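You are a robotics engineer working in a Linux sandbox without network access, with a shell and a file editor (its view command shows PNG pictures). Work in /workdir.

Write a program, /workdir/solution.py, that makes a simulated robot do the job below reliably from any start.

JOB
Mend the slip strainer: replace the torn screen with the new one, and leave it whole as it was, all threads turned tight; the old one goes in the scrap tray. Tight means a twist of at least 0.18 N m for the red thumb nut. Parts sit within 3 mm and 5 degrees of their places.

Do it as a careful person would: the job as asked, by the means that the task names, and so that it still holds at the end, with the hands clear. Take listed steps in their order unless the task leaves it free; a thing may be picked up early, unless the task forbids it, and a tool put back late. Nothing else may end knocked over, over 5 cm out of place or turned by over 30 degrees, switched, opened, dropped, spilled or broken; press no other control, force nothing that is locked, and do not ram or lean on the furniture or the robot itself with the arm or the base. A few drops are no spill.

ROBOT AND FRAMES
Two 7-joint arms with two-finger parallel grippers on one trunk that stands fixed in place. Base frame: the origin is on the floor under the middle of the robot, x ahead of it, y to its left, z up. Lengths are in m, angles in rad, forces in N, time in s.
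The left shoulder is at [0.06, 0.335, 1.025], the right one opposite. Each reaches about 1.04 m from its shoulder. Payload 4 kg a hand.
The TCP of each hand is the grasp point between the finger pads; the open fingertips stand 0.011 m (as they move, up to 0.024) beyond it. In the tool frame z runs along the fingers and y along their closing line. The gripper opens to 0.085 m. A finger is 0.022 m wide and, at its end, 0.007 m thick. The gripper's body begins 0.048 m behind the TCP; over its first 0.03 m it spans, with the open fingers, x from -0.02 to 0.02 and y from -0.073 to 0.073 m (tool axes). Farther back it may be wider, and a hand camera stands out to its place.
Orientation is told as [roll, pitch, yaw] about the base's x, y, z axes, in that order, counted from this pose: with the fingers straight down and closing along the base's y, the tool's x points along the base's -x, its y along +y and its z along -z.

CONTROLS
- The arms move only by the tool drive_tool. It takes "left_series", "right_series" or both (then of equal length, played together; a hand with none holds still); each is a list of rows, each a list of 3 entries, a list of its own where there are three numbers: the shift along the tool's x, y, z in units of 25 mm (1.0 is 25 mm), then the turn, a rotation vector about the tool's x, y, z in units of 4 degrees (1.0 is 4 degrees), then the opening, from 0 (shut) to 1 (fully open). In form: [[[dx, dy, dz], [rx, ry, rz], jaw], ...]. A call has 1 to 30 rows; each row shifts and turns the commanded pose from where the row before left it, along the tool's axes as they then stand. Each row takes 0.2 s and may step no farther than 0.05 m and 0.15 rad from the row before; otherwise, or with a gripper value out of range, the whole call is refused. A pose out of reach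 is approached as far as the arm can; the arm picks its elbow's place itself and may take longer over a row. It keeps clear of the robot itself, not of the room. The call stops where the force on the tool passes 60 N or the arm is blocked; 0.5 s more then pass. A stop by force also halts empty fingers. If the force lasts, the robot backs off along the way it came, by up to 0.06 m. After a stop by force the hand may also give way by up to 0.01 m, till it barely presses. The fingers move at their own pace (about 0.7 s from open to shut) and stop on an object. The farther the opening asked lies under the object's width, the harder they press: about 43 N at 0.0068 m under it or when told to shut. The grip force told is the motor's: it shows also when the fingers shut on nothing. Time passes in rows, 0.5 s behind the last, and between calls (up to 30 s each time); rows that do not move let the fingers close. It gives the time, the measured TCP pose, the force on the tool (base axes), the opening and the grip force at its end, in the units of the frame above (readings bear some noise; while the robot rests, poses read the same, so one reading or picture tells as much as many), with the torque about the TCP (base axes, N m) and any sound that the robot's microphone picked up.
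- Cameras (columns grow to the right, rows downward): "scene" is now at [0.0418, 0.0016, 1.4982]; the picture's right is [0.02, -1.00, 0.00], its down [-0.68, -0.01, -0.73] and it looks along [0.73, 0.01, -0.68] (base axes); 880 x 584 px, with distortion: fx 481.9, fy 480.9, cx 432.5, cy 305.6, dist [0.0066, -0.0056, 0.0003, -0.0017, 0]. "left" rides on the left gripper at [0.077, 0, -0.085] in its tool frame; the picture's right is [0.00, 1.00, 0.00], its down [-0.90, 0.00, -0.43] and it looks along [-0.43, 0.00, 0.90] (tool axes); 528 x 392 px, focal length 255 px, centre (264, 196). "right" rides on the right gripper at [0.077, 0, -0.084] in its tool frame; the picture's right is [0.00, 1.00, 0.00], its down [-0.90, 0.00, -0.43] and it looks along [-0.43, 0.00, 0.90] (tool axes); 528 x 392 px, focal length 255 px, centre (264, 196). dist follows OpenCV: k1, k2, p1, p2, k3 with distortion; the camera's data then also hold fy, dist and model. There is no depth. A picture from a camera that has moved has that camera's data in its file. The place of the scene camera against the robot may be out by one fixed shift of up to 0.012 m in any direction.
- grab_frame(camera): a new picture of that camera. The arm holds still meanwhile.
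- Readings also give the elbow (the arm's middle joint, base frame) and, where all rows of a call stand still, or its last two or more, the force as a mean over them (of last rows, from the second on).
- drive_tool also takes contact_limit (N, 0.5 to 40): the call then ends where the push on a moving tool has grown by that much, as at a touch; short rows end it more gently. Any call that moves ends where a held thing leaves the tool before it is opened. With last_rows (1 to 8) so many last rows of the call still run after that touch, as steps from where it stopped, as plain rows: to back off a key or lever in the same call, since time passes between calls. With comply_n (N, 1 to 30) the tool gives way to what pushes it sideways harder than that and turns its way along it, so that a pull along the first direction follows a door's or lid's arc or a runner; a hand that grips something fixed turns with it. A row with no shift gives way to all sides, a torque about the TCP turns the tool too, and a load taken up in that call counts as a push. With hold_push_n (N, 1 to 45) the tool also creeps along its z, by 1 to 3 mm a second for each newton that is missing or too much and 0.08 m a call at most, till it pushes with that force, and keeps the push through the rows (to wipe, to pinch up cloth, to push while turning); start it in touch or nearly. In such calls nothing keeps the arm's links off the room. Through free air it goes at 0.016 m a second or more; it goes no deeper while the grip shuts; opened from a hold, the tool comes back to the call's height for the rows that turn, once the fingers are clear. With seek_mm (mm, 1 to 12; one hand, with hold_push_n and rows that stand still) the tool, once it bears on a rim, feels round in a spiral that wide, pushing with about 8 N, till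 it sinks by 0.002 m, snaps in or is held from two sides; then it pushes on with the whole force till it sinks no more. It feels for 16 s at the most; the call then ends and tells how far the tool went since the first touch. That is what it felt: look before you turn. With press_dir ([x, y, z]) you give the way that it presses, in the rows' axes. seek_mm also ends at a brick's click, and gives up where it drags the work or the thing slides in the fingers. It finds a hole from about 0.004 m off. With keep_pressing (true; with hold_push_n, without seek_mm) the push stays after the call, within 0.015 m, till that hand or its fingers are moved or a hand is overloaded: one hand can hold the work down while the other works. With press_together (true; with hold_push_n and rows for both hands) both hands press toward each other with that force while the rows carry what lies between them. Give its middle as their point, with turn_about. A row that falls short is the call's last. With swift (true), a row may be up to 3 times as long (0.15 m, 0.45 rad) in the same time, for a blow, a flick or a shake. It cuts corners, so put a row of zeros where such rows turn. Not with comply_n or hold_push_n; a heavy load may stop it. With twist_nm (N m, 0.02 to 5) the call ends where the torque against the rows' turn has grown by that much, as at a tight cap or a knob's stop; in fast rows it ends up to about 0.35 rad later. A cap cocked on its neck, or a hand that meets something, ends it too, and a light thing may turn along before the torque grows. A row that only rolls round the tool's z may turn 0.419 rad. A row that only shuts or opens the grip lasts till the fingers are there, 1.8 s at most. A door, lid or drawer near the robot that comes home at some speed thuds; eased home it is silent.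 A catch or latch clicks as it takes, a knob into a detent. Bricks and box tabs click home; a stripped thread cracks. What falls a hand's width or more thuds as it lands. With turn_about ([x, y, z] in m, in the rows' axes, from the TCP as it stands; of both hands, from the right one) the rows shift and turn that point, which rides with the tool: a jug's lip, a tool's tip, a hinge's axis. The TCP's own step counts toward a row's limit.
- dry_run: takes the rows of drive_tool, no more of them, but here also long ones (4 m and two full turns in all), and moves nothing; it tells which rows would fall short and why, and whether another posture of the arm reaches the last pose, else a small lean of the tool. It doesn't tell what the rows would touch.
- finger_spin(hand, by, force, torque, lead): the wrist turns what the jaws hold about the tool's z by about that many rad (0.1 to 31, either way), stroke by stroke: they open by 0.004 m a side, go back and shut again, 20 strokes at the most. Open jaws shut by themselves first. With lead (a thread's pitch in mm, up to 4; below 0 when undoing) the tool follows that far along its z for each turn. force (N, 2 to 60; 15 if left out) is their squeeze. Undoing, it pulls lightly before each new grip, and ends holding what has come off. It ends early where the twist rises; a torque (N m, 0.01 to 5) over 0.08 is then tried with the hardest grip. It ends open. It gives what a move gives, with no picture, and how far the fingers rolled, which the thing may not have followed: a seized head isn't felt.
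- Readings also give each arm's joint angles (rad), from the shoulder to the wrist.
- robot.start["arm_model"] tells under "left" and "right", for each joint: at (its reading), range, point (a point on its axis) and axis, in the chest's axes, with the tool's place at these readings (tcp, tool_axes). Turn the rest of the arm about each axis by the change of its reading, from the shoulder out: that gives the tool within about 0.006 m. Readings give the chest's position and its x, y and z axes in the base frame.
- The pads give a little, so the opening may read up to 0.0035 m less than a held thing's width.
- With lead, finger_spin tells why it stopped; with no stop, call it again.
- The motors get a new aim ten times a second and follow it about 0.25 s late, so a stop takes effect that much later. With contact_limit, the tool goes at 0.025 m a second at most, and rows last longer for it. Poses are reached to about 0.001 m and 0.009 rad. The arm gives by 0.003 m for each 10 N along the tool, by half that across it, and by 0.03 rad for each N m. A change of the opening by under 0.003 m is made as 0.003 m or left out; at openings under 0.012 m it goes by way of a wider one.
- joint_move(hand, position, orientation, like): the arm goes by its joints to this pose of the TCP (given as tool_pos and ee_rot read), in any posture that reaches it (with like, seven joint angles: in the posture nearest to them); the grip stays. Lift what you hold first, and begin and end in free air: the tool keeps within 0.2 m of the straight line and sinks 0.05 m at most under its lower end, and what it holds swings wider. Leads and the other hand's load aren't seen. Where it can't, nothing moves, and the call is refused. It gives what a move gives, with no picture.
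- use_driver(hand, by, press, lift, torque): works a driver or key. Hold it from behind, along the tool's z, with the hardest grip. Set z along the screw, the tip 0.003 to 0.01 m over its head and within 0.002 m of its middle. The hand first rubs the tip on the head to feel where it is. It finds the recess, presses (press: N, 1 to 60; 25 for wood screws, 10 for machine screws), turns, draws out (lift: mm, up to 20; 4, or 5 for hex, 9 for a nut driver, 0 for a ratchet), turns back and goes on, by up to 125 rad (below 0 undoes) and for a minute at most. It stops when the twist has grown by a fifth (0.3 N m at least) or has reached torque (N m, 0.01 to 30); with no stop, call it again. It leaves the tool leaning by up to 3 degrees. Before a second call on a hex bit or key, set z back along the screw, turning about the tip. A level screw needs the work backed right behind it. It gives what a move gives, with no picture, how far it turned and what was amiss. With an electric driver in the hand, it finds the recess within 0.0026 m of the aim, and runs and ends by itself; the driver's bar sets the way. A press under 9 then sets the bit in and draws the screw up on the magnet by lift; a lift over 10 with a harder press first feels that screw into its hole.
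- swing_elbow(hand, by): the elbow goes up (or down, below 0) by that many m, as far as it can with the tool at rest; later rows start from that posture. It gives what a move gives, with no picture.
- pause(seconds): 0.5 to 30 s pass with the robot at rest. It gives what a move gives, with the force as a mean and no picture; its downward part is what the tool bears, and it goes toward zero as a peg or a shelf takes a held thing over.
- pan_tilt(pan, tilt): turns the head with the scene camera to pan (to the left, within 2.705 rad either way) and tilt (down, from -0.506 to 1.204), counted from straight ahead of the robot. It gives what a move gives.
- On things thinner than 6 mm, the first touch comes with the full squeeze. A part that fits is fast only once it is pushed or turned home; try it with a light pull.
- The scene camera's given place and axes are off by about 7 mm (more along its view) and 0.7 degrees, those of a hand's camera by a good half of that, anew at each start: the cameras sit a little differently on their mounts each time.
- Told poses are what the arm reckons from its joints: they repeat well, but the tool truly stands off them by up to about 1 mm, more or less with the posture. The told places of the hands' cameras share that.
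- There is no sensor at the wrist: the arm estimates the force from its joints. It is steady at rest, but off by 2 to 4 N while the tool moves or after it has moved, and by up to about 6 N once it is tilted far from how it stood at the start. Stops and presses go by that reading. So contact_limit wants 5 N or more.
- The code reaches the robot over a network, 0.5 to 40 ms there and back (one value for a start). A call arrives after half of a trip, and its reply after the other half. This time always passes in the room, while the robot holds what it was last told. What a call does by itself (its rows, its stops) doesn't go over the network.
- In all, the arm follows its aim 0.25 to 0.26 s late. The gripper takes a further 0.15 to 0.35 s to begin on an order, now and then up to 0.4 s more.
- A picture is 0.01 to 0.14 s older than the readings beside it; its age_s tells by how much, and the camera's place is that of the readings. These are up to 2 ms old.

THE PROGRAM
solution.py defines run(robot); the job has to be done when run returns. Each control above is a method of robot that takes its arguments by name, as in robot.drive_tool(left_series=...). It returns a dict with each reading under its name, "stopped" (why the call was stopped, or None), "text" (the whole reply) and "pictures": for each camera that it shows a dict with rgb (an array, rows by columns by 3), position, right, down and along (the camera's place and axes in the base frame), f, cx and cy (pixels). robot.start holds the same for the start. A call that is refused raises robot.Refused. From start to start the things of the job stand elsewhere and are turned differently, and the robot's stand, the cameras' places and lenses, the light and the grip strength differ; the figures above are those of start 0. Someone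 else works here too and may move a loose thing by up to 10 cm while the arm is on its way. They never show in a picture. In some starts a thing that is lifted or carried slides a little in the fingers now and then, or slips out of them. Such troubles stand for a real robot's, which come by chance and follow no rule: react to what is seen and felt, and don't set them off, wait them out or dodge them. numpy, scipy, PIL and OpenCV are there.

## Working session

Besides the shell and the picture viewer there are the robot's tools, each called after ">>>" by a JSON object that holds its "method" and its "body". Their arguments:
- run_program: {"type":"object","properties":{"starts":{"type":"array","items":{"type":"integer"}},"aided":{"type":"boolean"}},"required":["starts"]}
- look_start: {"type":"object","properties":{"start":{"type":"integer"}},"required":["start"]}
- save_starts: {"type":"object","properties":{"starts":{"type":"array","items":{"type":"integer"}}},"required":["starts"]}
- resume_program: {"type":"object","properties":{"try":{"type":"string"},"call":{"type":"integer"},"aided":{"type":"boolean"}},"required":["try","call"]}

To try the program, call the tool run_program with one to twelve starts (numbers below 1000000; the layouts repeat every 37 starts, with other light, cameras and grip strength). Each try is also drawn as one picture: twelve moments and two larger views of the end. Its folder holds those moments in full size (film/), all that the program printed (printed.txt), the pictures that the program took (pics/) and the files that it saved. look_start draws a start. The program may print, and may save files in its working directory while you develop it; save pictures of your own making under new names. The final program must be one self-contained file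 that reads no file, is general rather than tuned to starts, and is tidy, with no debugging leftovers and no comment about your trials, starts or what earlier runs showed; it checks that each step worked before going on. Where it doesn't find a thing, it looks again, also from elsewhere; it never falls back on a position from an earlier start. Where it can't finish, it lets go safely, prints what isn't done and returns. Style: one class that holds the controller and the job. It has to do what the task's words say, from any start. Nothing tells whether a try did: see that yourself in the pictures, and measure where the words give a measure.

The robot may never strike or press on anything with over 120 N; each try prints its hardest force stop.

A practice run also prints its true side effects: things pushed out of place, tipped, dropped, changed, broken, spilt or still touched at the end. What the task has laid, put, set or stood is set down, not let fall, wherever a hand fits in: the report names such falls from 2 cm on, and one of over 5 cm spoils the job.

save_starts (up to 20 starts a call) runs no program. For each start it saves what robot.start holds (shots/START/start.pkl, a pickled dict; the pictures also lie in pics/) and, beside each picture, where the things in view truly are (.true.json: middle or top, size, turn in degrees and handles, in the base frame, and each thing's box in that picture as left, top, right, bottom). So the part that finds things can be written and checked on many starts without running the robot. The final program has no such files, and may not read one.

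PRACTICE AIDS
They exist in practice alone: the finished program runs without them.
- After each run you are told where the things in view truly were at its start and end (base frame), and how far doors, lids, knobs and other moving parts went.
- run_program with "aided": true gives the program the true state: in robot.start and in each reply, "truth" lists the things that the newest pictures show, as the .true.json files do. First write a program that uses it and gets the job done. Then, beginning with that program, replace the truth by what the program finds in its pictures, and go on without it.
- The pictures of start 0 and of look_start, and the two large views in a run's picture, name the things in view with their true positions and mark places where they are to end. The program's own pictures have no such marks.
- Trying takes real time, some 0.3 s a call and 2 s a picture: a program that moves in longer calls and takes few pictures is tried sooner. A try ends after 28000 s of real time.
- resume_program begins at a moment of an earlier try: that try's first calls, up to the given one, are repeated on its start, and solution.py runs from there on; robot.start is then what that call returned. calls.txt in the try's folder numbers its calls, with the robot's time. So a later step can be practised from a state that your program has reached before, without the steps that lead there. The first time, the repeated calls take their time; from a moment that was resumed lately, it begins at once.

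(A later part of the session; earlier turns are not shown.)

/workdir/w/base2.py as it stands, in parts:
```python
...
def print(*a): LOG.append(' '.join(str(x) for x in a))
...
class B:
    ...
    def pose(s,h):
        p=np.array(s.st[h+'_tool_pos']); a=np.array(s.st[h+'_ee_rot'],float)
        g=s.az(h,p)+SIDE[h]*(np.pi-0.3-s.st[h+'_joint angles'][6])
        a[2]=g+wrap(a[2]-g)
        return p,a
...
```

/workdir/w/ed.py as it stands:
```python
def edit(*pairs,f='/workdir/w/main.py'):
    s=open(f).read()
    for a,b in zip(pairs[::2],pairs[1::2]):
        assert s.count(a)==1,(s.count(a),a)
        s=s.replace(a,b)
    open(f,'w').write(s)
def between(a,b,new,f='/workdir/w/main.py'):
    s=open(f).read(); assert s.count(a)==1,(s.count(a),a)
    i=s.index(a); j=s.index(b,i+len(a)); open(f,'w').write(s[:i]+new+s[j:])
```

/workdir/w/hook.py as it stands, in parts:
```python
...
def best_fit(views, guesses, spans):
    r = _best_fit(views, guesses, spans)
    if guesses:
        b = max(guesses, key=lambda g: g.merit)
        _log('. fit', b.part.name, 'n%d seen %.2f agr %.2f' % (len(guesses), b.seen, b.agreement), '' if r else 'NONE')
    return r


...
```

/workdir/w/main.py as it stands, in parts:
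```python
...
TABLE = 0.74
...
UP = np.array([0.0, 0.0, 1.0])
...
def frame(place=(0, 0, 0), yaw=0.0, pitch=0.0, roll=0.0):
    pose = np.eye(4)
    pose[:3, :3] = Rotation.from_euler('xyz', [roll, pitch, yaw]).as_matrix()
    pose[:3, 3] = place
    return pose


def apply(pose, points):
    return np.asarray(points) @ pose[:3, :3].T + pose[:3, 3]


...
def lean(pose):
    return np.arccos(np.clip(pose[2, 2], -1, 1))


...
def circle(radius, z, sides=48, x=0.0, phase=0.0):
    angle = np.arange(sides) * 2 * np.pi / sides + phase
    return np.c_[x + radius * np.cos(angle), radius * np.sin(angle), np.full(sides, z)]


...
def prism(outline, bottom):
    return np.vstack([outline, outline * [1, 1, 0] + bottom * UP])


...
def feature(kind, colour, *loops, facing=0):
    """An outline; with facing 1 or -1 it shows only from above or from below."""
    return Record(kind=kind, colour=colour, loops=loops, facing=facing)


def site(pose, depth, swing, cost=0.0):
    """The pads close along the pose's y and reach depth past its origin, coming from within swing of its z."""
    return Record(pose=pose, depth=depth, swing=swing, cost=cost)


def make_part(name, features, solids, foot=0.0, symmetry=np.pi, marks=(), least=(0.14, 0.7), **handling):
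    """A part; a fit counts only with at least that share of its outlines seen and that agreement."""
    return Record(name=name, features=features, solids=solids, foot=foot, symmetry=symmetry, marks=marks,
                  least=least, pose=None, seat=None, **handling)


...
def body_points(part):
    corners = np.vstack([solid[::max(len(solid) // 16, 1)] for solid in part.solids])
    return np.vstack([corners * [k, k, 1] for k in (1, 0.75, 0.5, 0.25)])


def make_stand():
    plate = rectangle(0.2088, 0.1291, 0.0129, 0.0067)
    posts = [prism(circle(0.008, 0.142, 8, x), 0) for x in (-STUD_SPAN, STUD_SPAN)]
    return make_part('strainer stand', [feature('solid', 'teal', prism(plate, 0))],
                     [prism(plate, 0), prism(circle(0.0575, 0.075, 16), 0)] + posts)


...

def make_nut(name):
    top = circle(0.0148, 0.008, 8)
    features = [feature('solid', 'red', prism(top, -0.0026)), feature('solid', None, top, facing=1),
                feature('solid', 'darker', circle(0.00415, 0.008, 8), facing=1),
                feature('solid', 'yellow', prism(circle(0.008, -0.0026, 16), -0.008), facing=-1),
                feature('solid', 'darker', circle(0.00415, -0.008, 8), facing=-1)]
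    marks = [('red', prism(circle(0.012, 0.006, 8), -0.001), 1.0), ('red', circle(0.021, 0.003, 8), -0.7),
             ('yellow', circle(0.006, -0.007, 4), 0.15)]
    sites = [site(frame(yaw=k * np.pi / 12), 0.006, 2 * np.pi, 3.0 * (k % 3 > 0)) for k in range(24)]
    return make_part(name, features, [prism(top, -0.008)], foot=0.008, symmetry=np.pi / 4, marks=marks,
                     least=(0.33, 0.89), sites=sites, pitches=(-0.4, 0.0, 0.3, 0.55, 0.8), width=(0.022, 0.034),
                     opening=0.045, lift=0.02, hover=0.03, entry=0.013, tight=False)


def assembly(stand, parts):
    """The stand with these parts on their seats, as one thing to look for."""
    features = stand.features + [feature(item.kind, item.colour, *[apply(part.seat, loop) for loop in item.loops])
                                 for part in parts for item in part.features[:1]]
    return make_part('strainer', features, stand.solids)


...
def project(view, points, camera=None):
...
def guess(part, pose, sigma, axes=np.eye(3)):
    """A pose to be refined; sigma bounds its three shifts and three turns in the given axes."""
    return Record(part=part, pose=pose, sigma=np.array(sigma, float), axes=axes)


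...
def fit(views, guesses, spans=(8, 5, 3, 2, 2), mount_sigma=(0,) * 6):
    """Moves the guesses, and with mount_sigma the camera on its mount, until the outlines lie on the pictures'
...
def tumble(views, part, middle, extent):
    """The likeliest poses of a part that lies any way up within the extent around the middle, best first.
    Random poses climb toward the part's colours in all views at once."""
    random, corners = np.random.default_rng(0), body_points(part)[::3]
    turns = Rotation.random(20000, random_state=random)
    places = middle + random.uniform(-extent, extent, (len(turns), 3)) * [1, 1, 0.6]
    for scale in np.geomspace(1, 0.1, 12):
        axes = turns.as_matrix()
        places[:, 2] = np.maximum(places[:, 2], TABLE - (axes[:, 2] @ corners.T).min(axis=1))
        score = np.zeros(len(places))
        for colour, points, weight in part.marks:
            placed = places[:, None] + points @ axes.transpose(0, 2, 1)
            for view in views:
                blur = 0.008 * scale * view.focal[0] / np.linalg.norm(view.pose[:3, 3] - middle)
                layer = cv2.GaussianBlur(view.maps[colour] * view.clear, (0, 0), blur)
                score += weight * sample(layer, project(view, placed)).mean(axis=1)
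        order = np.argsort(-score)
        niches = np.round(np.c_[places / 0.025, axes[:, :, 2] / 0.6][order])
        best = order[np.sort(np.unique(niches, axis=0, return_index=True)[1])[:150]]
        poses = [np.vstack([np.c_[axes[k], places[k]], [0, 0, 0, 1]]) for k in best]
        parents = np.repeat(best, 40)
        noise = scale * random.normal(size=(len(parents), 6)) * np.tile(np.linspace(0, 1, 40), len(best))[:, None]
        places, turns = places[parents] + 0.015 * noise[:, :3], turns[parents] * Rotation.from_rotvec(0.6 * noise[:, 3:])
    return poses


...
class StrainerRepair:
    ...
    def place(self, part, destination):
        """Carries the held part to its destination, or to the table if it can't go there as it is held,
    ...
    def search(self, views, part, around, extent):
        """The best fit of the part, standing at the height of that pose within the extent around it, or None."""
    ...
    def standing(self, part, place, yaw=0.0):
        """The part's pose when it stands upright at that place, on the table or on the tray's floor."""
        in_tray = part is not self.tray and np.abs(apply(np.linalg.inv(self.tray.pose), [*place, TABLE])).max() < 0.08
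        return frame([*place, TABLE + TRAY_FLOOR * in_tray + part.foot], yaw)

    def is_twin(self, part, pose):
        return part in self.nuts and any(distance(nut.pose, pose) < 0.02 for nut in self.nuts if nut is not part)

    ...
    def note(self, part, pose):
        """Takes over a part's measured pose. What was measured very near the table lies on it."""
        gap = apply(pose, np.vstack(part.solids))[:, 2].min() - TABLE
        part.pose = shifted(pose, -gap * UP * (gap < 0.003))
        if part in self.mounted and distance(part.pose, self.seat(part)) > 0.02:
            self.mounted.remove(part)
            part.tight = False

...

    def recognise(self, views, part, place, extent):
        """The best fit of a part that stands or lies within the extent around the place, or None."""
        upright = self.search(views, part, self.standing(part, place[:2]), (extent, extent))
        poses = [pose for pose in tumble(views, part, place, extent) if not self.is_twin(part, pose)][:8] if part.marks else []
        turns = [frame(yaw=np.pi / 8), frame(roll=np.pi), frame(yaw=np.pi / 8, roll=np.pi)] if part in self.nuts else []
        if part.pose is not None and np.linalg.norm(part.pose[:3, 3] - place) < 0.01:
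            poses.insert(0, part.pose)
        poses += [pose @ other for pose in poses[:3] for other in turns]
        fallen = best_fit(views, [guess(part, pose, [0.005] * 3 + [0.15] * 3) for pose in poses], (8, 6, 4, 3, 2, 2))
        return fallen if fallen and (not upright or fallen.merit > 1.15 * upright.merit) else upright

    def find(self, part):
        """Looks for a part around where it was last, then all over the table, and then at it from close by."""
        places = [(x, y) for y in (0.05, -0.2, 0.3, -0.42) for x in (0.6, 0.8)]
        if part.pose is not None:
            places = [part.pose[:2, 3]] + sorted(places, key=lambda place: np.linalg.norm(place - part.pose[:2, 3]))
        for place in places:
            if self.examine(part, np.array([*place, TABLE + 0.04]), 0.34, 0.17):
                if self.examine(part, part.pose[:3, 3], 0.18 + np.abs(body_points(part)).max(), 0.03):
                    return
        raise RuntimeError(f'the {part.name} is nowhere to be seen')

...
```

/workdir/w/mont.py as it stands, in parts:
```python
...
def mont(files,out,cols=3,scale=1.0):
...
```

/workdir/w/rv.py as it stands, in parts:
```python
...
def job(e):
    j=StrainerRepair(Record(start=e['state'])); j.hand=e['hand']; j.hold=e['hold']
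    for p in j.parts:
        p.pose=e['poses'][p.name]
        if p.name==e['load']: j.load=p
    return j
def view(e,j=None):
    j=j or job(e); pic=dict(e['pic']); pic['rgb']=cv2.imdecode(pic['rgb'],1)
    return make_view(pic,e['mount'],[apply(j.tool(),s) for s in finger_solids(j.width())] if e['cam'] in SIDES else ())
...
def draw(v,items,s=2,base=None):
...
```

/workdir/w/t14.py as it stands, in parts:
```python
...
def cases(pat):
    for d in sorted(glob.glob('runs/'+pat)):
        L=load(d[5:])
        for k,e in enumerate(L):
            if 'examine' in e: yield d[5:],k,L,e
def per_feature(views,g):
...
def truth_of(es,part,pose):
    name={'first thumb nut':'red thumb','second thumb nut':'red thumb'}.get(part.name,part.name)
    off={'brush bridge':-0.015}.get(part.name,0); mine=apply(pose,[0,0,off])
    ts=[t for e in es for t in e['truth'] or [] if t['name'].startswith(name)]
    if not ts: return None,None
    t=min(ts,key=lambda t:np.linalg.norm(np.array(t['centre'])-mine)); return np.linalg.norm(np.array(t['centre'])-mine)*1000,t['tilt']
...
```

View /workdir/w/a.png

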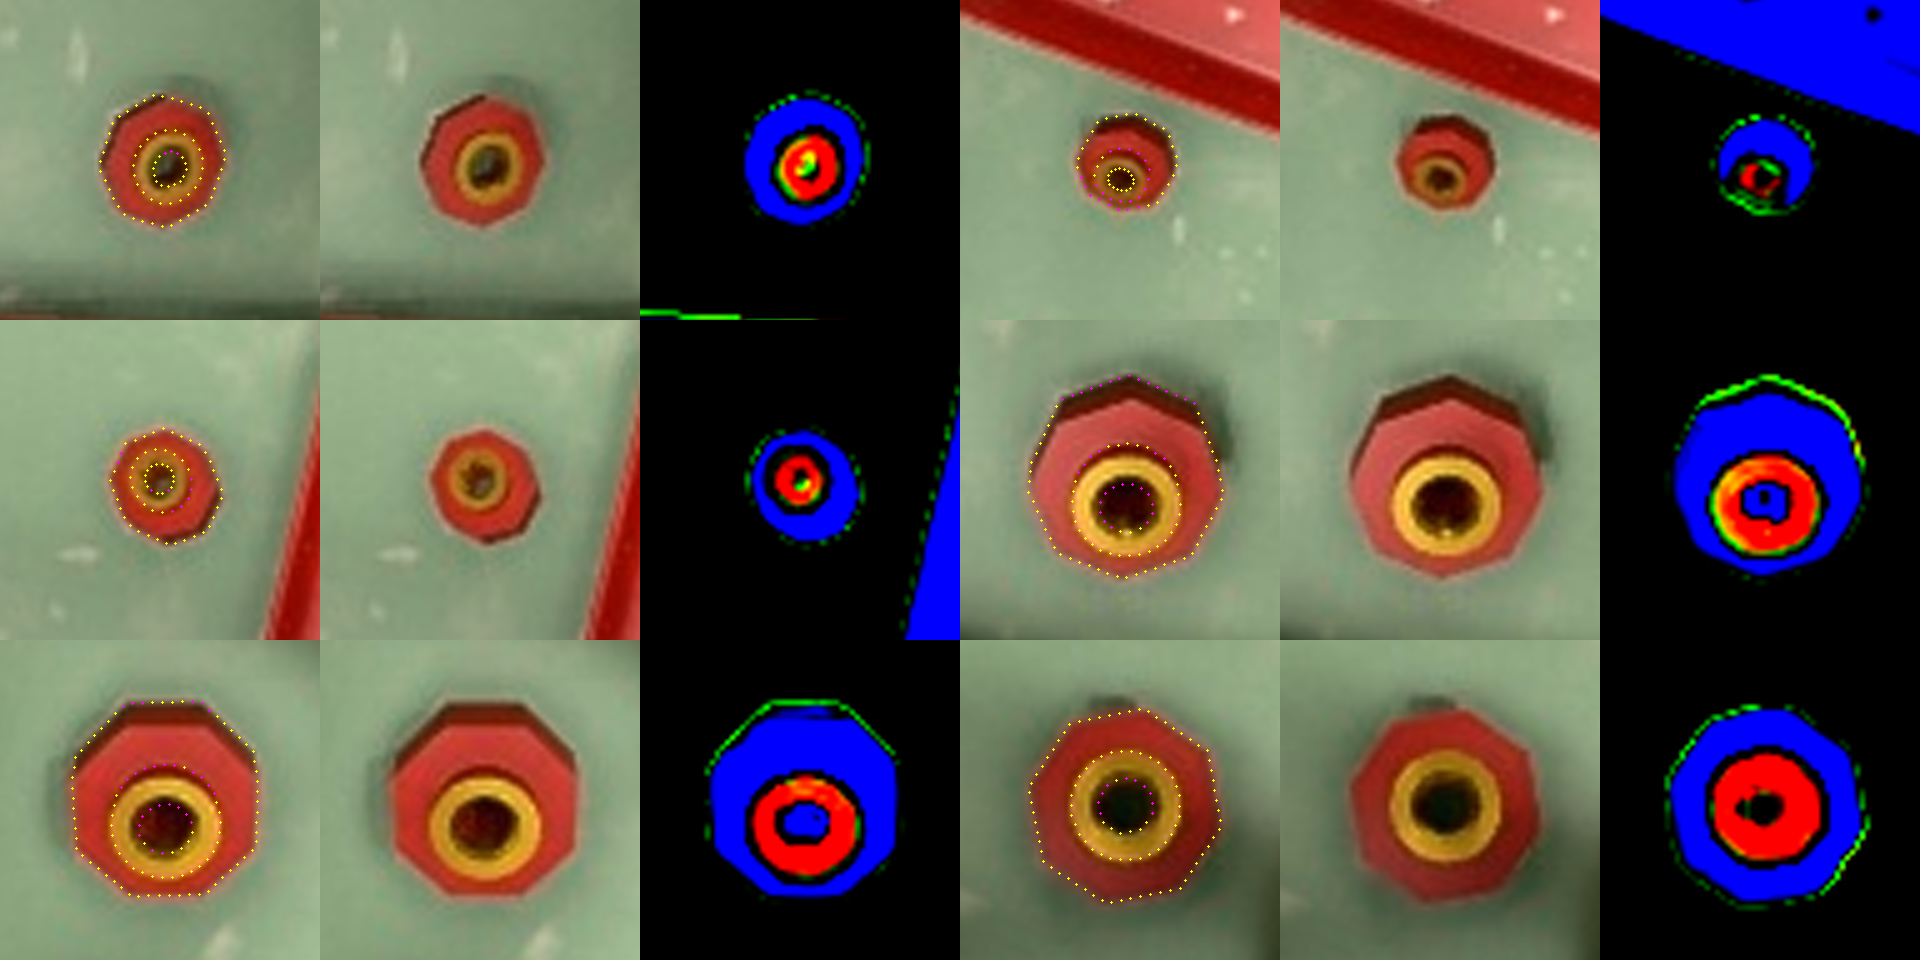

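```bash
cd /workdir/w && cat > e.py <<'EOF'
from ed import *
between("def make_nut(name):","def assembly(",'''def make_nut(name):
    top, underside, collar = circle(0.0148, 0.008, 8), circle(0.0148, -0.0026, 8), circle(0.008, -0.008, 16)
    features = [feature('solid', 'red', top, underside), feature('solid', None, top, facing=1),
                feature('solid', 'darker', circle(0.00415, 0.008, 8), facing=1),
                feature('solid', 'yellow', collar, facing=-1),
                feature('solid', 'darker', circle(0.0047, -0.008, 8), facing=-1)]
    marks = [('red', prism(circle(0.012, 0.006, 8), -0.001), 1.0), ('red', circle(0.022, 0.003, 8), -1.3),
             ('yellow', circle(0.006, -0.008, 4), 0.3), ('yellow', circle(0.006, 0.008, 4), -0.3)]
    sites = [site(frame(yaw=k * np.pi / 12), 0.006, 2 * np.pi, 3.0 * (k % 3 > 0)) for k in range(24)]
    return make_part(name, features, [np.vstack([top, underside, collar])], foot=0.008, symmetry=np.pi / 4, marks=marks,
                     least=(0.33, 0.89), sites=sites, pitches=(-0.4, 0.0, 0.3, 0.55, 0.8), width=(0.022, 0.034),
                     opening=0.045, lift=0.02, hover=0.03, entry=0.013, tight=False)


''')
between("    def recognise(self, views, part, place, extent):","    def find(self, part):",'''    def recognise(self, views, part, place, extent):
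        """The best fit of a part that stands or lies within the extent around the place, or None."""
        upright = self.search(views, part, self.standing(part, place[:2]), (extent, extent))
        poses = [pose for pose in tumble(views, part, place, extent) if not self.is_twin(part, pose)][:8]
        if part.pose is not None and np.linalg.norm(part.pose[:3, 3] - place) < 0.01:
            poses.insert(0, part.pose)
        if part in self.nuts:
            turns = [frame(yaw=np.pi / 8)] + [frame(0.0054 * UP, yaw, roll=np.pi) for yaw in (0, np.pi / 8)]
            poses += [pose @ other for pose in poses[:3] for other in turns]
        fallen = [guess(part, pose, [0.005] * 3 + [0.15] * 3) for pose in poses]
        best_fit(views, fallen, (8, 6, 4, 3, 2, 2))
        rivals = [(item.merit, item) for item in fallen if item.good and clearance(part, item.pose) > -0.003]
        rivals += [(1.15 * upright.merit, upright)] if upright else []
        return max(rivals, key=lambda rival: rival[0], default=(0, None))[1]

''')
edit('''def make_stand():''','''def clearance(part, pose):
    """How far the part's lowest point is above the table."""
    return apply(pose, np.vstack(part.solids))[:, 2].min() - TABLE


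def make_stand():''',
'''        gap = apply(pose, np.vstack(part.solids))[:, 2].min() - TABLE
''','''        gap = clearance(part, pose)
''',
'''    random, corners = np.random.default_rng(0), body_points(part)[::3]
''','''    if not part.marks:
        return []
    random, corners = np.random.default_rng(0), body_points(part)[::3]
''')
EOF
python3 e.py; cd ..; python3 w/t14.py '01[012]_*'
```

```text
Traceback (most recent call last):
  File "/workdir/w/t14.py", line 26, in <module>
    for n,(d,k,L,e) in enumerate(cases(sys.argv[1])):
                       ~~~~~~~~~^^^^^^^^^^^^^^^^^^^^
  File "/workdir/w/t14.py", line 5, in cases
    L=load(d[5:])
  File "/workdir/w/rv.py", line 8, in load
    L=pickle.load(open('runs/'+d+'/log.pkl','rb'))
                  ~~~~^^^^^^^^^^^^^^^^^^^^^^^^^^^
FileNotFoundError: [Errno 2] No such file or directory: 'runs/010_start30/log.pkl'
```

```bash
cd /workdir && python3 w/t14.py '01[12]_*'
```

```text
0 011_start1005 16 first  0.17 seen 0.35 agr 0.95 lean 55 | err 12.9 tilt 35 | 0.21 0.48 0.44 - -
1 011_start1005 19 first  0.17 seen 0.48 agr 0.94 lean 44 | err 5.4 tilt 35 | 0.40 0.59 0.48 - -
2 011_start1005 22 first  0.03 seen 0.50 agr 0.99 lean 37 | err 1.8 tilt 35 | 0.40 0.58 0.67 - -
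3 011_start1005 26 first  0.17 seen 0.39 agr 0.99 lean 46 | err 4.3 tilt 35 | 0.35 0.43 0.41 - -
4 011_start1005 29 first  0.17 seen 0.53 agr 0.95 lean 40 | err 2.5 tilt 35 | 0.43 0.63 0.58 - -
5 011_start1005 32 first  0.03 seen 0.52 agr 0.99 lean 35 | err 1.3 tilt 35 | 0.39 0.63 0.68 - -
6 011_start1005 36 first  0.17 seen 0.37 agr 0.99 lean 49 | err 4.6 tilt 35 | 0.33 0.42 0.37 - -
7 011_start1005 39 first  0.17 seen 0.48 agr 0.93 lean 42 | err 4.7 tilt 35 | 0.35 0.62 0.53 - -
8 011_start1005 42 first  0.03 seen 0.54 agr 0.99 lean 36 | err 1.1 tilt 35 | 0.43 0.62 0.68 - -
9 011_start1005 46 first  0.17 seen 0.63 agr 0.99 lean 38 | err 1.0 tilt 35 | 0.54 0.72 0.67 - -
10 011_start1005 49 first  0.03 seen 0.55 agr 1.00 lean 35 | err 0.9 tilt 35 | 0.40 0.69 0.67 - -
11 011_start1005 52 first  0.17 seen 0.50 agr 0.98 lean 45 | err 13.0 tilt 35 | 0.41 0.62 0.50 - -
12 011_start1005 55 first  0.03 seen 0.57 agr 1.00 lean 35 | err 0.7 tilt 35 | 0.42 0.72 0.67 - -
13 011_start1005 58 first  0.17 none
14 011_start1005 61 first  0.03 none
15 011_start1005 64 first  0.17 none
16 011_start1005 67 first  0.17 none
17 011_start1005 70 first  0.17 none
18 011_start1005 73 first  0.03 none
19 011_start1005 76 first  0.17 none
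20 011_start1005 79 first  0.17 none
21 011_start1005 82 first  0.03 none
22 011_start1005 85 first  0.17 none
23 011_start1005 88 first  0.03 none
24 011_start1010 18 first  0.17 none
25 011_start1010 21 first  0.03 none
26 011_start1010 24 first  0.17 seen 0.85 agr 1.00 lean 3 | err 1.2 tilt 0 | 0.88 0.98 0.32 - -
27 011_start1010 27 first  0.17 none
28 011_start1010 30 first  0.03 none
29 011_start1010 33 first  0.17 none
30 011_start1010 36 first  0.03 none
31 011_start1010 39 first  0.17 none
32 011_start1010 42 first  0.03 none
33 011_start1010 45 first  0.17 none
34 011_start1010 48 first  0.03 none
35 011_start1010 51 first  0.17 none
36 011_start1010 54 first  0.17 none
37 011_start1010 57 first  0.17 none
38 011_start1012 18 first  0.17 seen 0.88 agr 1.00 lean 0 | err 0.6 tilt 0 | 0.73 0.97 1.00 - -
39 011_start1012 21 first  0.03 seen 0.87 agr 1.00 lean 0 | err 0.3 tilt 0 | 0.78 0.94 0.94 - -
40 011_start1012 39 second 0.17 none
41 011_start1012 42 second 0.03 none
42 011_start1012 46 second 0.17 none
43 011_start1012 49 second 0.03 none
44 011_start1012 53 second 0.17 none
45 011_start1012 56 second 0.03 none
46 011_start1012 59 second 0.17 none
47 011_start1012 62 second 0.03 none
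48 011_start1012 66 second 0.17 none
49 011_start1012 69 second 0.03 none
50 011_start1012 74 second 0.17 none
51 011_start1012 77 second 0.03 none
52 011_start1012 80 second 0.17 none
53 011_start1012 83 second 0.03 none
54 011_start1012 87 second 0.17 none
55 011_start1012 90 second 0.03 none
56 011_start1012 93 second 0.17 none
57 011_start1012 96 second 0.03 none
58 011_start1012 100 second 0.17 none
59 011_start1012 103 second 0.03 none
60 011_start1012 106 second 0.17 none
61 011_start1012 109 second 0.03 none
62 011_start1012 112 second 0.17 none
63 011_start1012 115 second 0.03 none
64 011_start1012 118 second 0.17 none
65 011_start1012 121 second 0.17 none
66 011_start1012 124 second 0.17 none
67 011_start1012 127 second 0.17 none
68 011_start1012 130 second 0.17 none
69 011_start1012 133 second 0.17 seen 0.53 agr 0.99 lean 27 | err 9.3 tilt 0 | 0.47 0.65 0.42 - -
70 012_start1007 25 first  0.17 seen 0.89 agr 1.00 lean 38 | err 1.1 tilt 40 | 0.98 0.83 0.81 - -
71 012_start1007 28 first  0.03 seen 0.90 agr 1.00 lean 41 | err 1.3 tilt 40 | 0.95 0.82 0.96 - -
72 012_start1007 33 first  0.17 none
73 012_start1007 36 first  0.17 none
74 012_start1007 39 first  0.17 seen 0.72 agr 0.94 lean 92 | err 1.7 tilt 90 | 0.83 1.00 0.54 0.53 0.50
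75 012_start1007 42 first  0.03 seen 0.71 agr 0.95 lean 90 | err 5.2 tilt 90 | 0.82 0.93 0.18 0.04 0.24
76 012_start1009 25 first  0.17 none
77 012_start1009 28 first  0.17 seen 0.89 agr 0.99 lean 179 | err 1.1 tilt 180 | 0.89 - - 0.82 0.97
78 012_start1009 31 first  0.03 seen 0.94 agr 1.00 lean 180 | err 1.3 tilt 180 | 0.89 - - 1.00 0.98
```

```bash
cd /workdir && cat > w/t15.py <<'EOF'
from t14 import *
ims=[]
for n,(d,k,L,e) in enumerate(cases(sys.argv[1])):
    if str(n) not in sys.argv[2:]: continue
    x=e['examine']; j=job(e); part=next(p for p in j.parts if p.name==x['part']); es=L[k-x['count']+1:k+1]; views=[view(a) for a in es]
    best=j.recognise(views,part,x['place'],x['extent'])
    print(n,best.seen,best.agreement,per_feature(views,best),truth_of(es,part,best.pose))
    for v in views:
        c=project(v,best.pose[:3,3][None])[0].astype(int); s=5; r=32
        a=draw(v,[(part,best.pose)],s); b=draw(v,[],s); y=draw(v,[],s,base=np.dstack([v.maps['yellow'],v.maps['wood'],v.maps['red']])*255)
        sl=(slice(max(c[1]-r,0)*s,(c[1]+r)*s),slice(max(c[0]-r,0)*s,(c[0]+r)*s))
        ims+=[a[sl],b[sl],y[sl]]
mont(ims,'w/a.png',6)
EOF
python3 w/t15.py '012_*' 4 5
```

```text
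4 0.7201733 0.9403287 0.83 1.00 0.54 0.53 0.50 (np.float64(1.672426353332881), 90)
5 0.70572144 0.9534036 0.82 0.93 0.18 0.04 0.24 (np.float64(5.156106333976383), 90)
```

View /workdir/w/a.png

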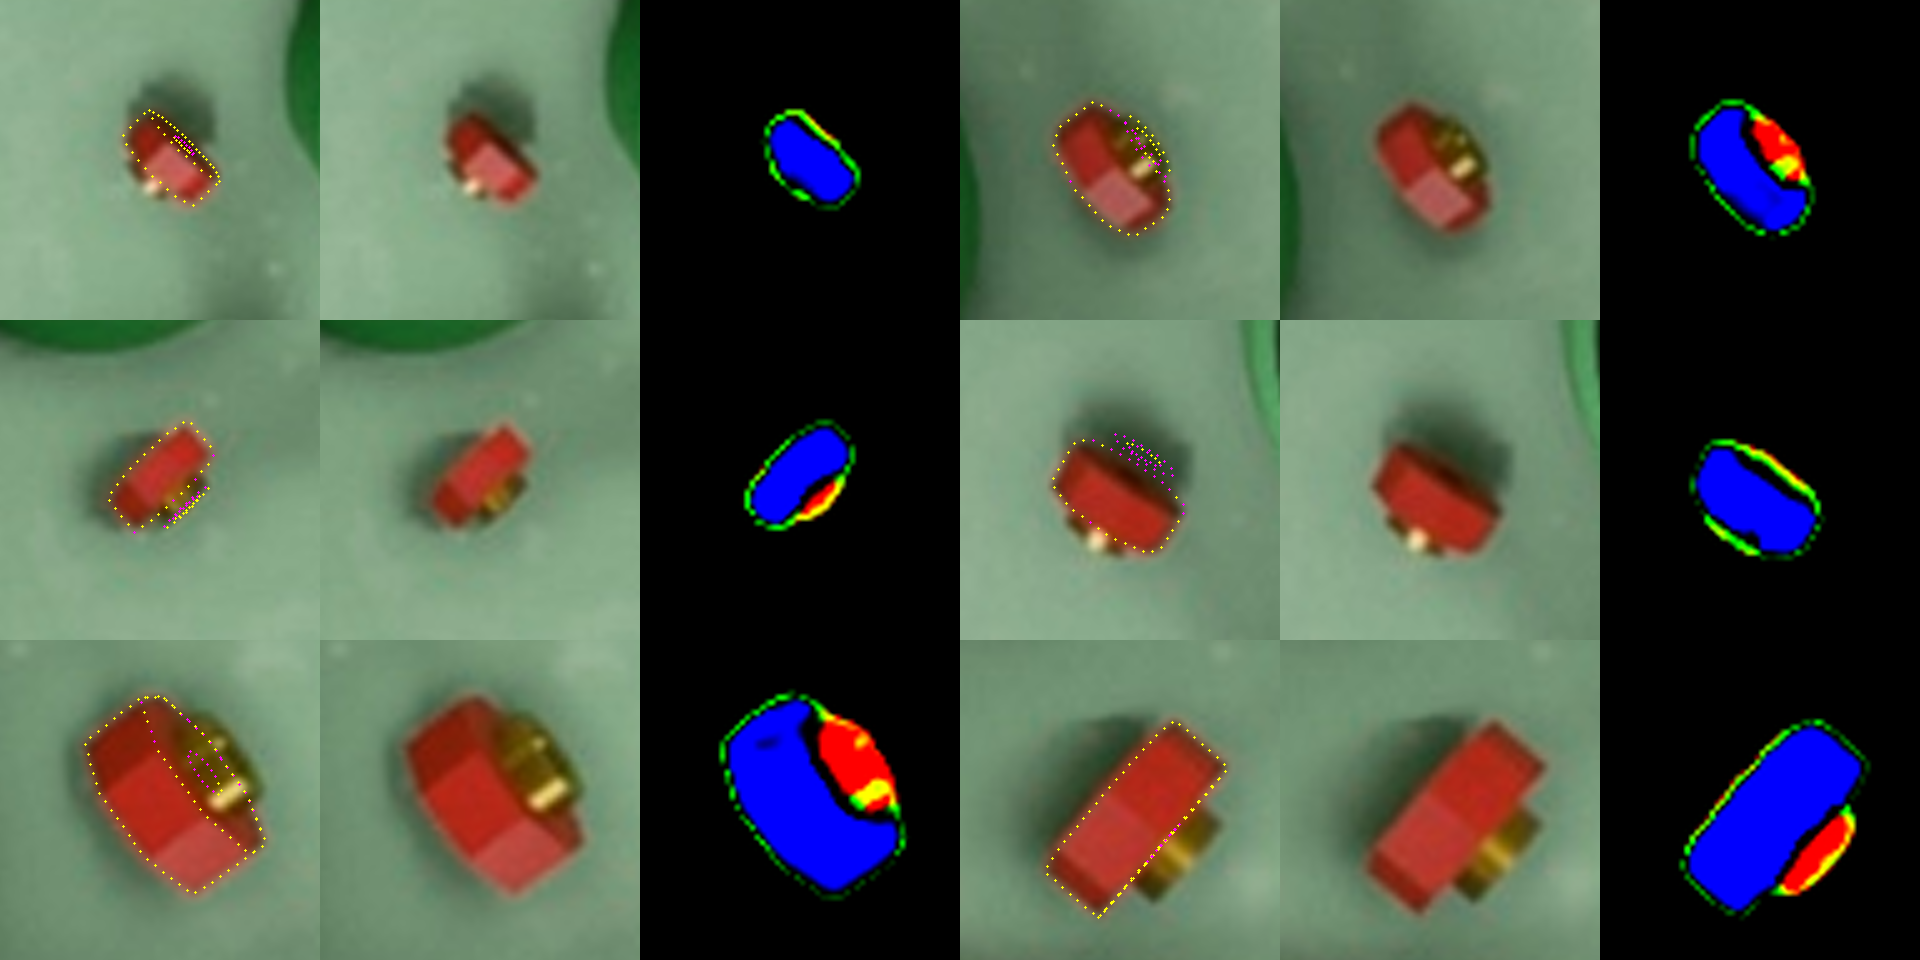

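```bash
cd /workdir/w && cat > e.py <<'EOF'
from ed import *
edit("feature('solid', 'yellow', collar, facing=-1)","feature('solid', 'yellow', prism(collar, -0.0035), facing=-1)")
EOF
python3 e.py; cd ..; python3 w/t14.py '012_*'; python3 w/t14.py '011_start1012' 0 1 31;  python3 w/t14.py '011_start1005' 0 1 2 3 4 5
```

```text
0 012_start1007 25 first  0.17 seen 0.89 agr 1.00 lean 38 | err 1.1 tilt 40 | 0.98 0.83 0.81 - -
1 012_start1007 28 first  0.03 seen 0.90 agr 1.00 lean 41 | err 1.3 tilt 40 | 0.95 0.82 0.96 - -
2 012_start1007 33 first  0.17 none
3 012_start1007 36 first  0.17 none
4 012_start1007 39 first  0.17 seen 0.76 agr 0.99 lean 93 | err 1.7 tilt 90 | 0.81 0.90 0.61 0.86 0.51
5 012_start1007 42 first  0.03 seen 0.74 agr 0.99 lean 92 | err 1.3 tilt 90 | 0.81 0.74 0.21 0.89 0.47
6 012_start1009 25 first  0.17 none
7 012_start1009 28 first  0.17 seen 0.88 agr 0.99 lean 178 | err 1.1 tilt 180 | 0.88 - - 0.78 0.97
8 012_start1009 31 first  0.03 seen 0.88 agr 1.00 lean 180 | err 1.3 tilt 180 | 0.88 - - 0.83 0.98
0 011_start1012 18 first  0.17 seen 0.88 agr 1.00 lean 0 | err 0.6 tilt 0 | 0.73 0.97 1.00 - -
1 011_start1012 21 first  0.03 seen 0.87 agr 1.00 lean 0 | err 0.3 tilt 0 | 0.78 0.94 0.94 - -
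31 011_start1012 133 second 0.17 seen 0.53 agr 0.99 lean 27 | err 9.3 tilt 0 | 0.47 0.65 0.42 - -
0 011_start1005 16 first  0.17 seen 0.35 agr 0.95 lean 55 | err 12.9 tilt 35 | 0.21 0.48 0.44 - -
1 011_start1005 19 first  0.17 seen 0.48 agr 0.94 lean 44 | err 5.4 tilt 35 | 0.40 0.59 0.48 - -
2 011_start1005 22 first  0.03 seen 0.50 agr 0.99 lean 37 | err 1.8 tilt 35 | 0.40 0.58 0.67 - -
3 011_start1005 26 first  0.17 seen 0.39 agr 0.99 lean 46 | err 4.3 tilt 35 | 0.35 0.43 0.41 - -
4 011_start1005 29 first  0.17 seen 0.53 agr 0.95 lean 40 | err 2.5 tilt 35 | 0.43 0.63 0.58 - -
5 011_start1005 32 first  0.03 seen 0.52 agr 0.99 lean 35 | err 1.3 tilt 35 | 0.39 0.63 0.68 - -
```

```bash
cd /workdir && python3 w/t14.py '012_*' 2 3 6; sed -n 164,200p runs/012_start1009/log.txt | cut -c1-200
```

```text
2 012_start1007 33 first  0.17 none
3 012_start1007 36 first  0.17 none
6 012_start1009 25 first  0.17 none
#94 look left (pic 22)
. fit first thumb nut n5 seen 0.40 agr 0.97 
= watch_load [0.6693 -0.0859 1.0338 y72 l58.5] ERR [0.3, 0.1, 2.8] yaw 0.3 tilt 60 hold [ 0.001  -0.0004  0.0158] (0.2s)
#95 drive_ l13  t 363 [ 0.6724 -0.0733  0.8886] [0.   1.04 1.26] F [-2.  1.  2.] w 0.0275 j7 1.49  
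TOSS first thumb nut [0.6685 -0.0869 0.8815 y72 l58.5]
#96 drive_ l5  t 365 [ 0.6724 -0.0733  0.8886] [0.   1.04 1.26] F [-2.  1.  2.] w 0.0700 j7 1.49  heard: thud
> find first thumb nut
  > examine first thumb nut
    #97 drive_ l11  t 368 [ 0.6724 -0.0726  1.0106] [-0.    1.04  1.26] F [-2.  2.  1.] w 0.0700 j7 1.39  
    #98 drive_ l26  t 373 [0.6145 0.0054 1.0108] [-0.   -0.1  -2.35] F [-1.  1.  1.] w 0.0853 j7 -1.38  
    #99 look left (pic 23)
    #100 drive_ l25  t 379 [ 0.5629 -0.0681  1.0106] [-0.   -0.09  1.14] F [ 0.  1. -0.] w 0.0853 j7 1.17  
    #101 look left (pic 24)
    #102 drive_ l14  t 382 [ 0.6294 -0.0593  1.0118] [-0.    0.35  2.54] F [ 0.  2. -0.] w 0.0853 j7 -0.19  
    #103 look left (pic 25)
    = track_stand True [0.5882 0.0795 0.7400 y-77 l0.0] ERR [0.2, 0.5, -0.0] yaw 0.2 tilt 0 (0.0s)
    . fit first thumb nut n4 seen 0.21 agr 0.88 NONE
    . fit first thumb nut n17 seen 0.39 agr 0.83 NONE
  = examine first thumb nut False [0.6685 -0.0869 0.8815 y72 l58.5] ERR [61.5, -83.9, 5.5] yaw 14.3 tilt 0 (1.8s)
  > examine first thumb nut
    > park
      #104 drive_ l8  t 386 [ 0.6288 -0.0593  1.0992] [-0.    0.35  2.54] F [-0.  3. -1.] w 0.0853 j7 -0.13  
      #105 drive_ l27  t 392 [0.3302 0.4705 1.0985] [-0.   0.   1.2] F [-1.  1.  0.] w 0.0853 j7 2.44  
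    #106 drive_ r19  t 396 [ 0.5955 -0.1417  1.1002] [ 0.   -0.1  -1.49] F [-2.  0. -0.] w 0.0853 j7 1.15  
    #107 drive_ r9  t 399 [ 0.5955 -0.1418  1.0101] [ 0.  -0.1 -1.5] F [-1.  1.  0.] w 0.0853 j7 1.08  
    #108 look right (pic 26)
    #109 drive_ r25  t 404 [ 0.6236 -0.2534  1.0103] [ 0.   -0.1   1.98] F [-1.  0. -0.] w 0.0853 j7 -1.19  
    #110 look right (pic 27)
    #111 drive_ r14  t 408 [ 0.5537 -0.2122  1.0104] [ 0.    0.35 -2.9 ] F [-2. -0. -0.] w 0.0853 j7 -0.06  
    #112 look right (pic 28)
    = track_stand True [0.5880 0.0800 0.7400 y-77 l0.0] ERR [0.0, 1.0, -0.0] yaw 0.2 tilt 0 (0.0s)
    . fit first thumb nut n4 seen 0.57 agr 0.98 
    . fit first thumb nut n17 seen 0.41 agr 0.81 NONE
  = examine first thumb nut True [0.6563 -0.1029 0.7520 y1 l0.0] ERR [-2.7, 1.1, 4.0] yaw -7.0 tilt 180 (1.9s)
  > examine first thumb nut
    #113 drive_ r15  t 413 [ 0.6565 -0.1047  1.0103] [-0.   -0.1  -1.37] F [-2.  0.  0.] w 0.0853 j7 1.27  
    #114 drive_ r13  t 416 [ 0.658  -0.1053  0.8508] [ 0.   -0.1  -1.37] F [-1. -0.  0.] w 0.0853 j7 1.15  
```

View /workdir/w/a.png

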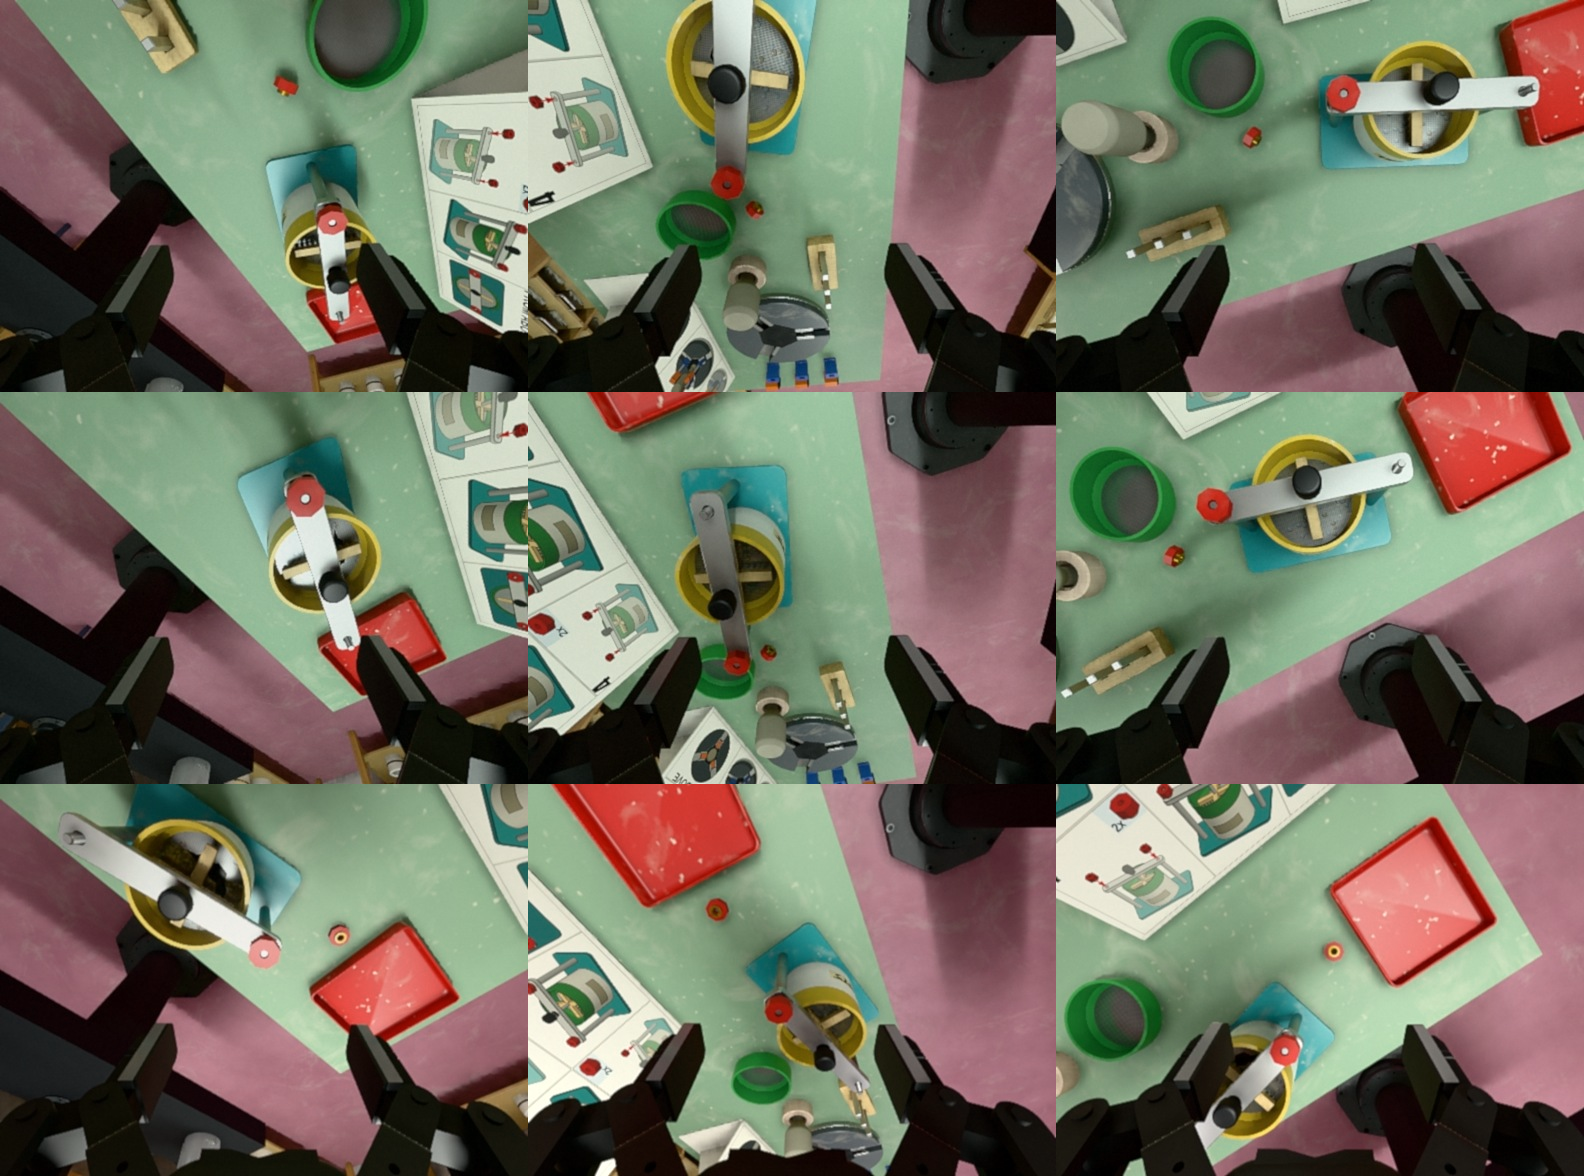

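```bash
cd /workdir && cat > w/t16.py <<'EOF'
from t14 import *
for n,(d,k,L,e) in enumerate(cases(sys.argv[1])):
    if str(n) not in sys.argv[2:]: continue
    x=e['examine']; j=job(e); part=next(p for p in j.parts if p.name==x['part']); es=L[k-x['count']+1:k+1]; views=[view(a) for a in es]
    print(n,x['place'],[[ (t['centre'],t['tilt']) for t in a['truth'] if t['name'].startswith('red thumb')] for a in es])
    ps=tumble(views,part,x['place'],x['extent'])
    for p in ps[:14]:
        g=guess(part,p,[0.005]*3+[0.15]*3); fit(views,[g],(8,6,4,3,2,2))
        print('  ',p[:3,3],'%.0f'%np.degrees(lean(p)),j.is_twin(part,p),'->',g.pose[:3,3],'%.0f %.2f %.2f'%(np.degrees(lean(g.pose)),g.seen,g.agreement))
EOF
python3 w/t16.py '012_*' 2 6
```

```text
2 [0.632  0.1496 0.78  ] [[([0.686, 0.109, 0.876], 0), ([0.699, 0.223, 0.754], 90)], [([0.686, 0.109, 0.876], 0), ([0.699, 0.223, 0.754], 90)], [([0.686, 0.109, 0.876], 0), ([0.699, 0.223, 0.754], 90)]]
   [0.686  0.1095 0.8751] 28 True -> [0.6862 0.1094 0.8758] 19 0.62 0.99
   [0.6841 0.1106 0.8797] 159 True -> [0.6844 0.1103 0.8811] 158 0.41 0.99
   [0.6837 0.1107 0.8796] 153 True -> [0.6844 0.1102 0.8805] 151 0.43 0.99
   [0.6852 0.11   0.8749] 9 True -> [0.6854 0.1099 0.8753] 3 0.81 1.00
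   [0.6843 0.1104 0.8796] 164 True -> [0.6848 0.1102 0.8809] 173 0.49 0.99
   [0.6861 0.1087 0.8746] 26 True -> [0.6859 0.1099 0.8752] 8 0.79 1.00
   [0.6838 0.1115 0.8801] 150 True -> [0.6843 0.1105 0.8804] 149 0.44 0.99
   [0.6845 0.1112 0.8798] 156 True -> [0.6844 0.1105 0.8805] 158 0.42 0.99
   [0.6845 0.1098 0.8751] 19 True -> [0.6849 0.1099 0.8753] 7 0.67 0.99
   [0.6835 0.111  0.8796] 154 True -> [0.6845 0.1105 0.8806] 153 0.42 0.99
   [0.6861 0.1102 0.8801] 162 True -> [0.6862 0.1098 0.8809] 165 0.47 0.98
   [0.6862 0.1091 0.8757] 30 True -> [0.6866 0.109  0.8759] 25 0.61 0.99
   [0.684  0.1111 0.8794] 154 True -> [0.6845 0.1104 0.8804] 154 0.41 0.99
   [0.6875 0.1096 0.8741] 29 True -> [0.6867 0.1095 0.8759] 25 0.61 0.99
6 [ 0.6685 -0.0869  0.78  ] [[([0.659, -0.104, 0.748], 180), ([0.607, -0.003, 0.876], 0)], [([0.659, -0.104, 0.748], 180), ([0.607, -0.003, 0.876], 0)], [([0.659, -0.104, 0.748], 180), ([0.607, -0.003, 0.876], 0)]]
   [ 0.6074 -0.0013  0.8741] 41 True -> [ 0.6072 -0.0018  0.8745] 39 0.49 0.99
   [ 0.6087 -0.0037  0.8773] 139 True -> [ 0.6091 -0.0045  0.8784] 138 0.34 0.99
   [ 0.6071 -0.0021  0.8736] 22 True -> [ 0.6067 -0.0029  0.8751] 21 0.57 0.99
   [ 0.607  -0.0022  0.8731] 24 True -> [ 0.6066 -0.0029  0.8751] 21 0.58 0.99
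   [ 0.6087 -0.0033  0.8785] 155 True -> [ 0.6085 -0.0043  0.8803] 156 0.33 0.99
   [ 0.607  -0.0024  0.873 ] 27 True -> [ 0.6066 -0.0028  0.8752] 23 0.57 0.99
   [ 0.6087 -0.0038  0.8787] 154 True -> [ 0.6086 -0.0042  0.8802] 152 0.33 0.99
   [ 0.6089 -0.0036  0.8783] 154 True -> [ 0.6086 -0.0041  0.8802] 152 0.33 0.99
   [ 0.6085 -0.0031  0.8786] 157 True -> [ 0.6084 -0.0043  0.8804] 157 0.33 0.99
   [ 0.6089 -0.0039  0.8789] 155 True -> [ 0.6085 -0.0043  0.8804] 152 0.32 0.99
   [ 0.607  -0.0019  0.8725] 26 True -> [ 0.6066 -0.0028  0.8752] 23 0.58 0.99
   [ 0.6073 -0.0022  0.8726] 25 True -> [ 0.6067 -0.0029  0.8752] 22 0.57 0.99
   [ 0.6087 -0.0037  0.8783] 152 True -> [ 0.6085 -0.0042  0.8797] 150 0.33 0.99
   [ 0.6068 -0.0013  0.8714] 25 True -> [ 0.6067 -0.0028  0.875 ] 22 0.57 0.99
```

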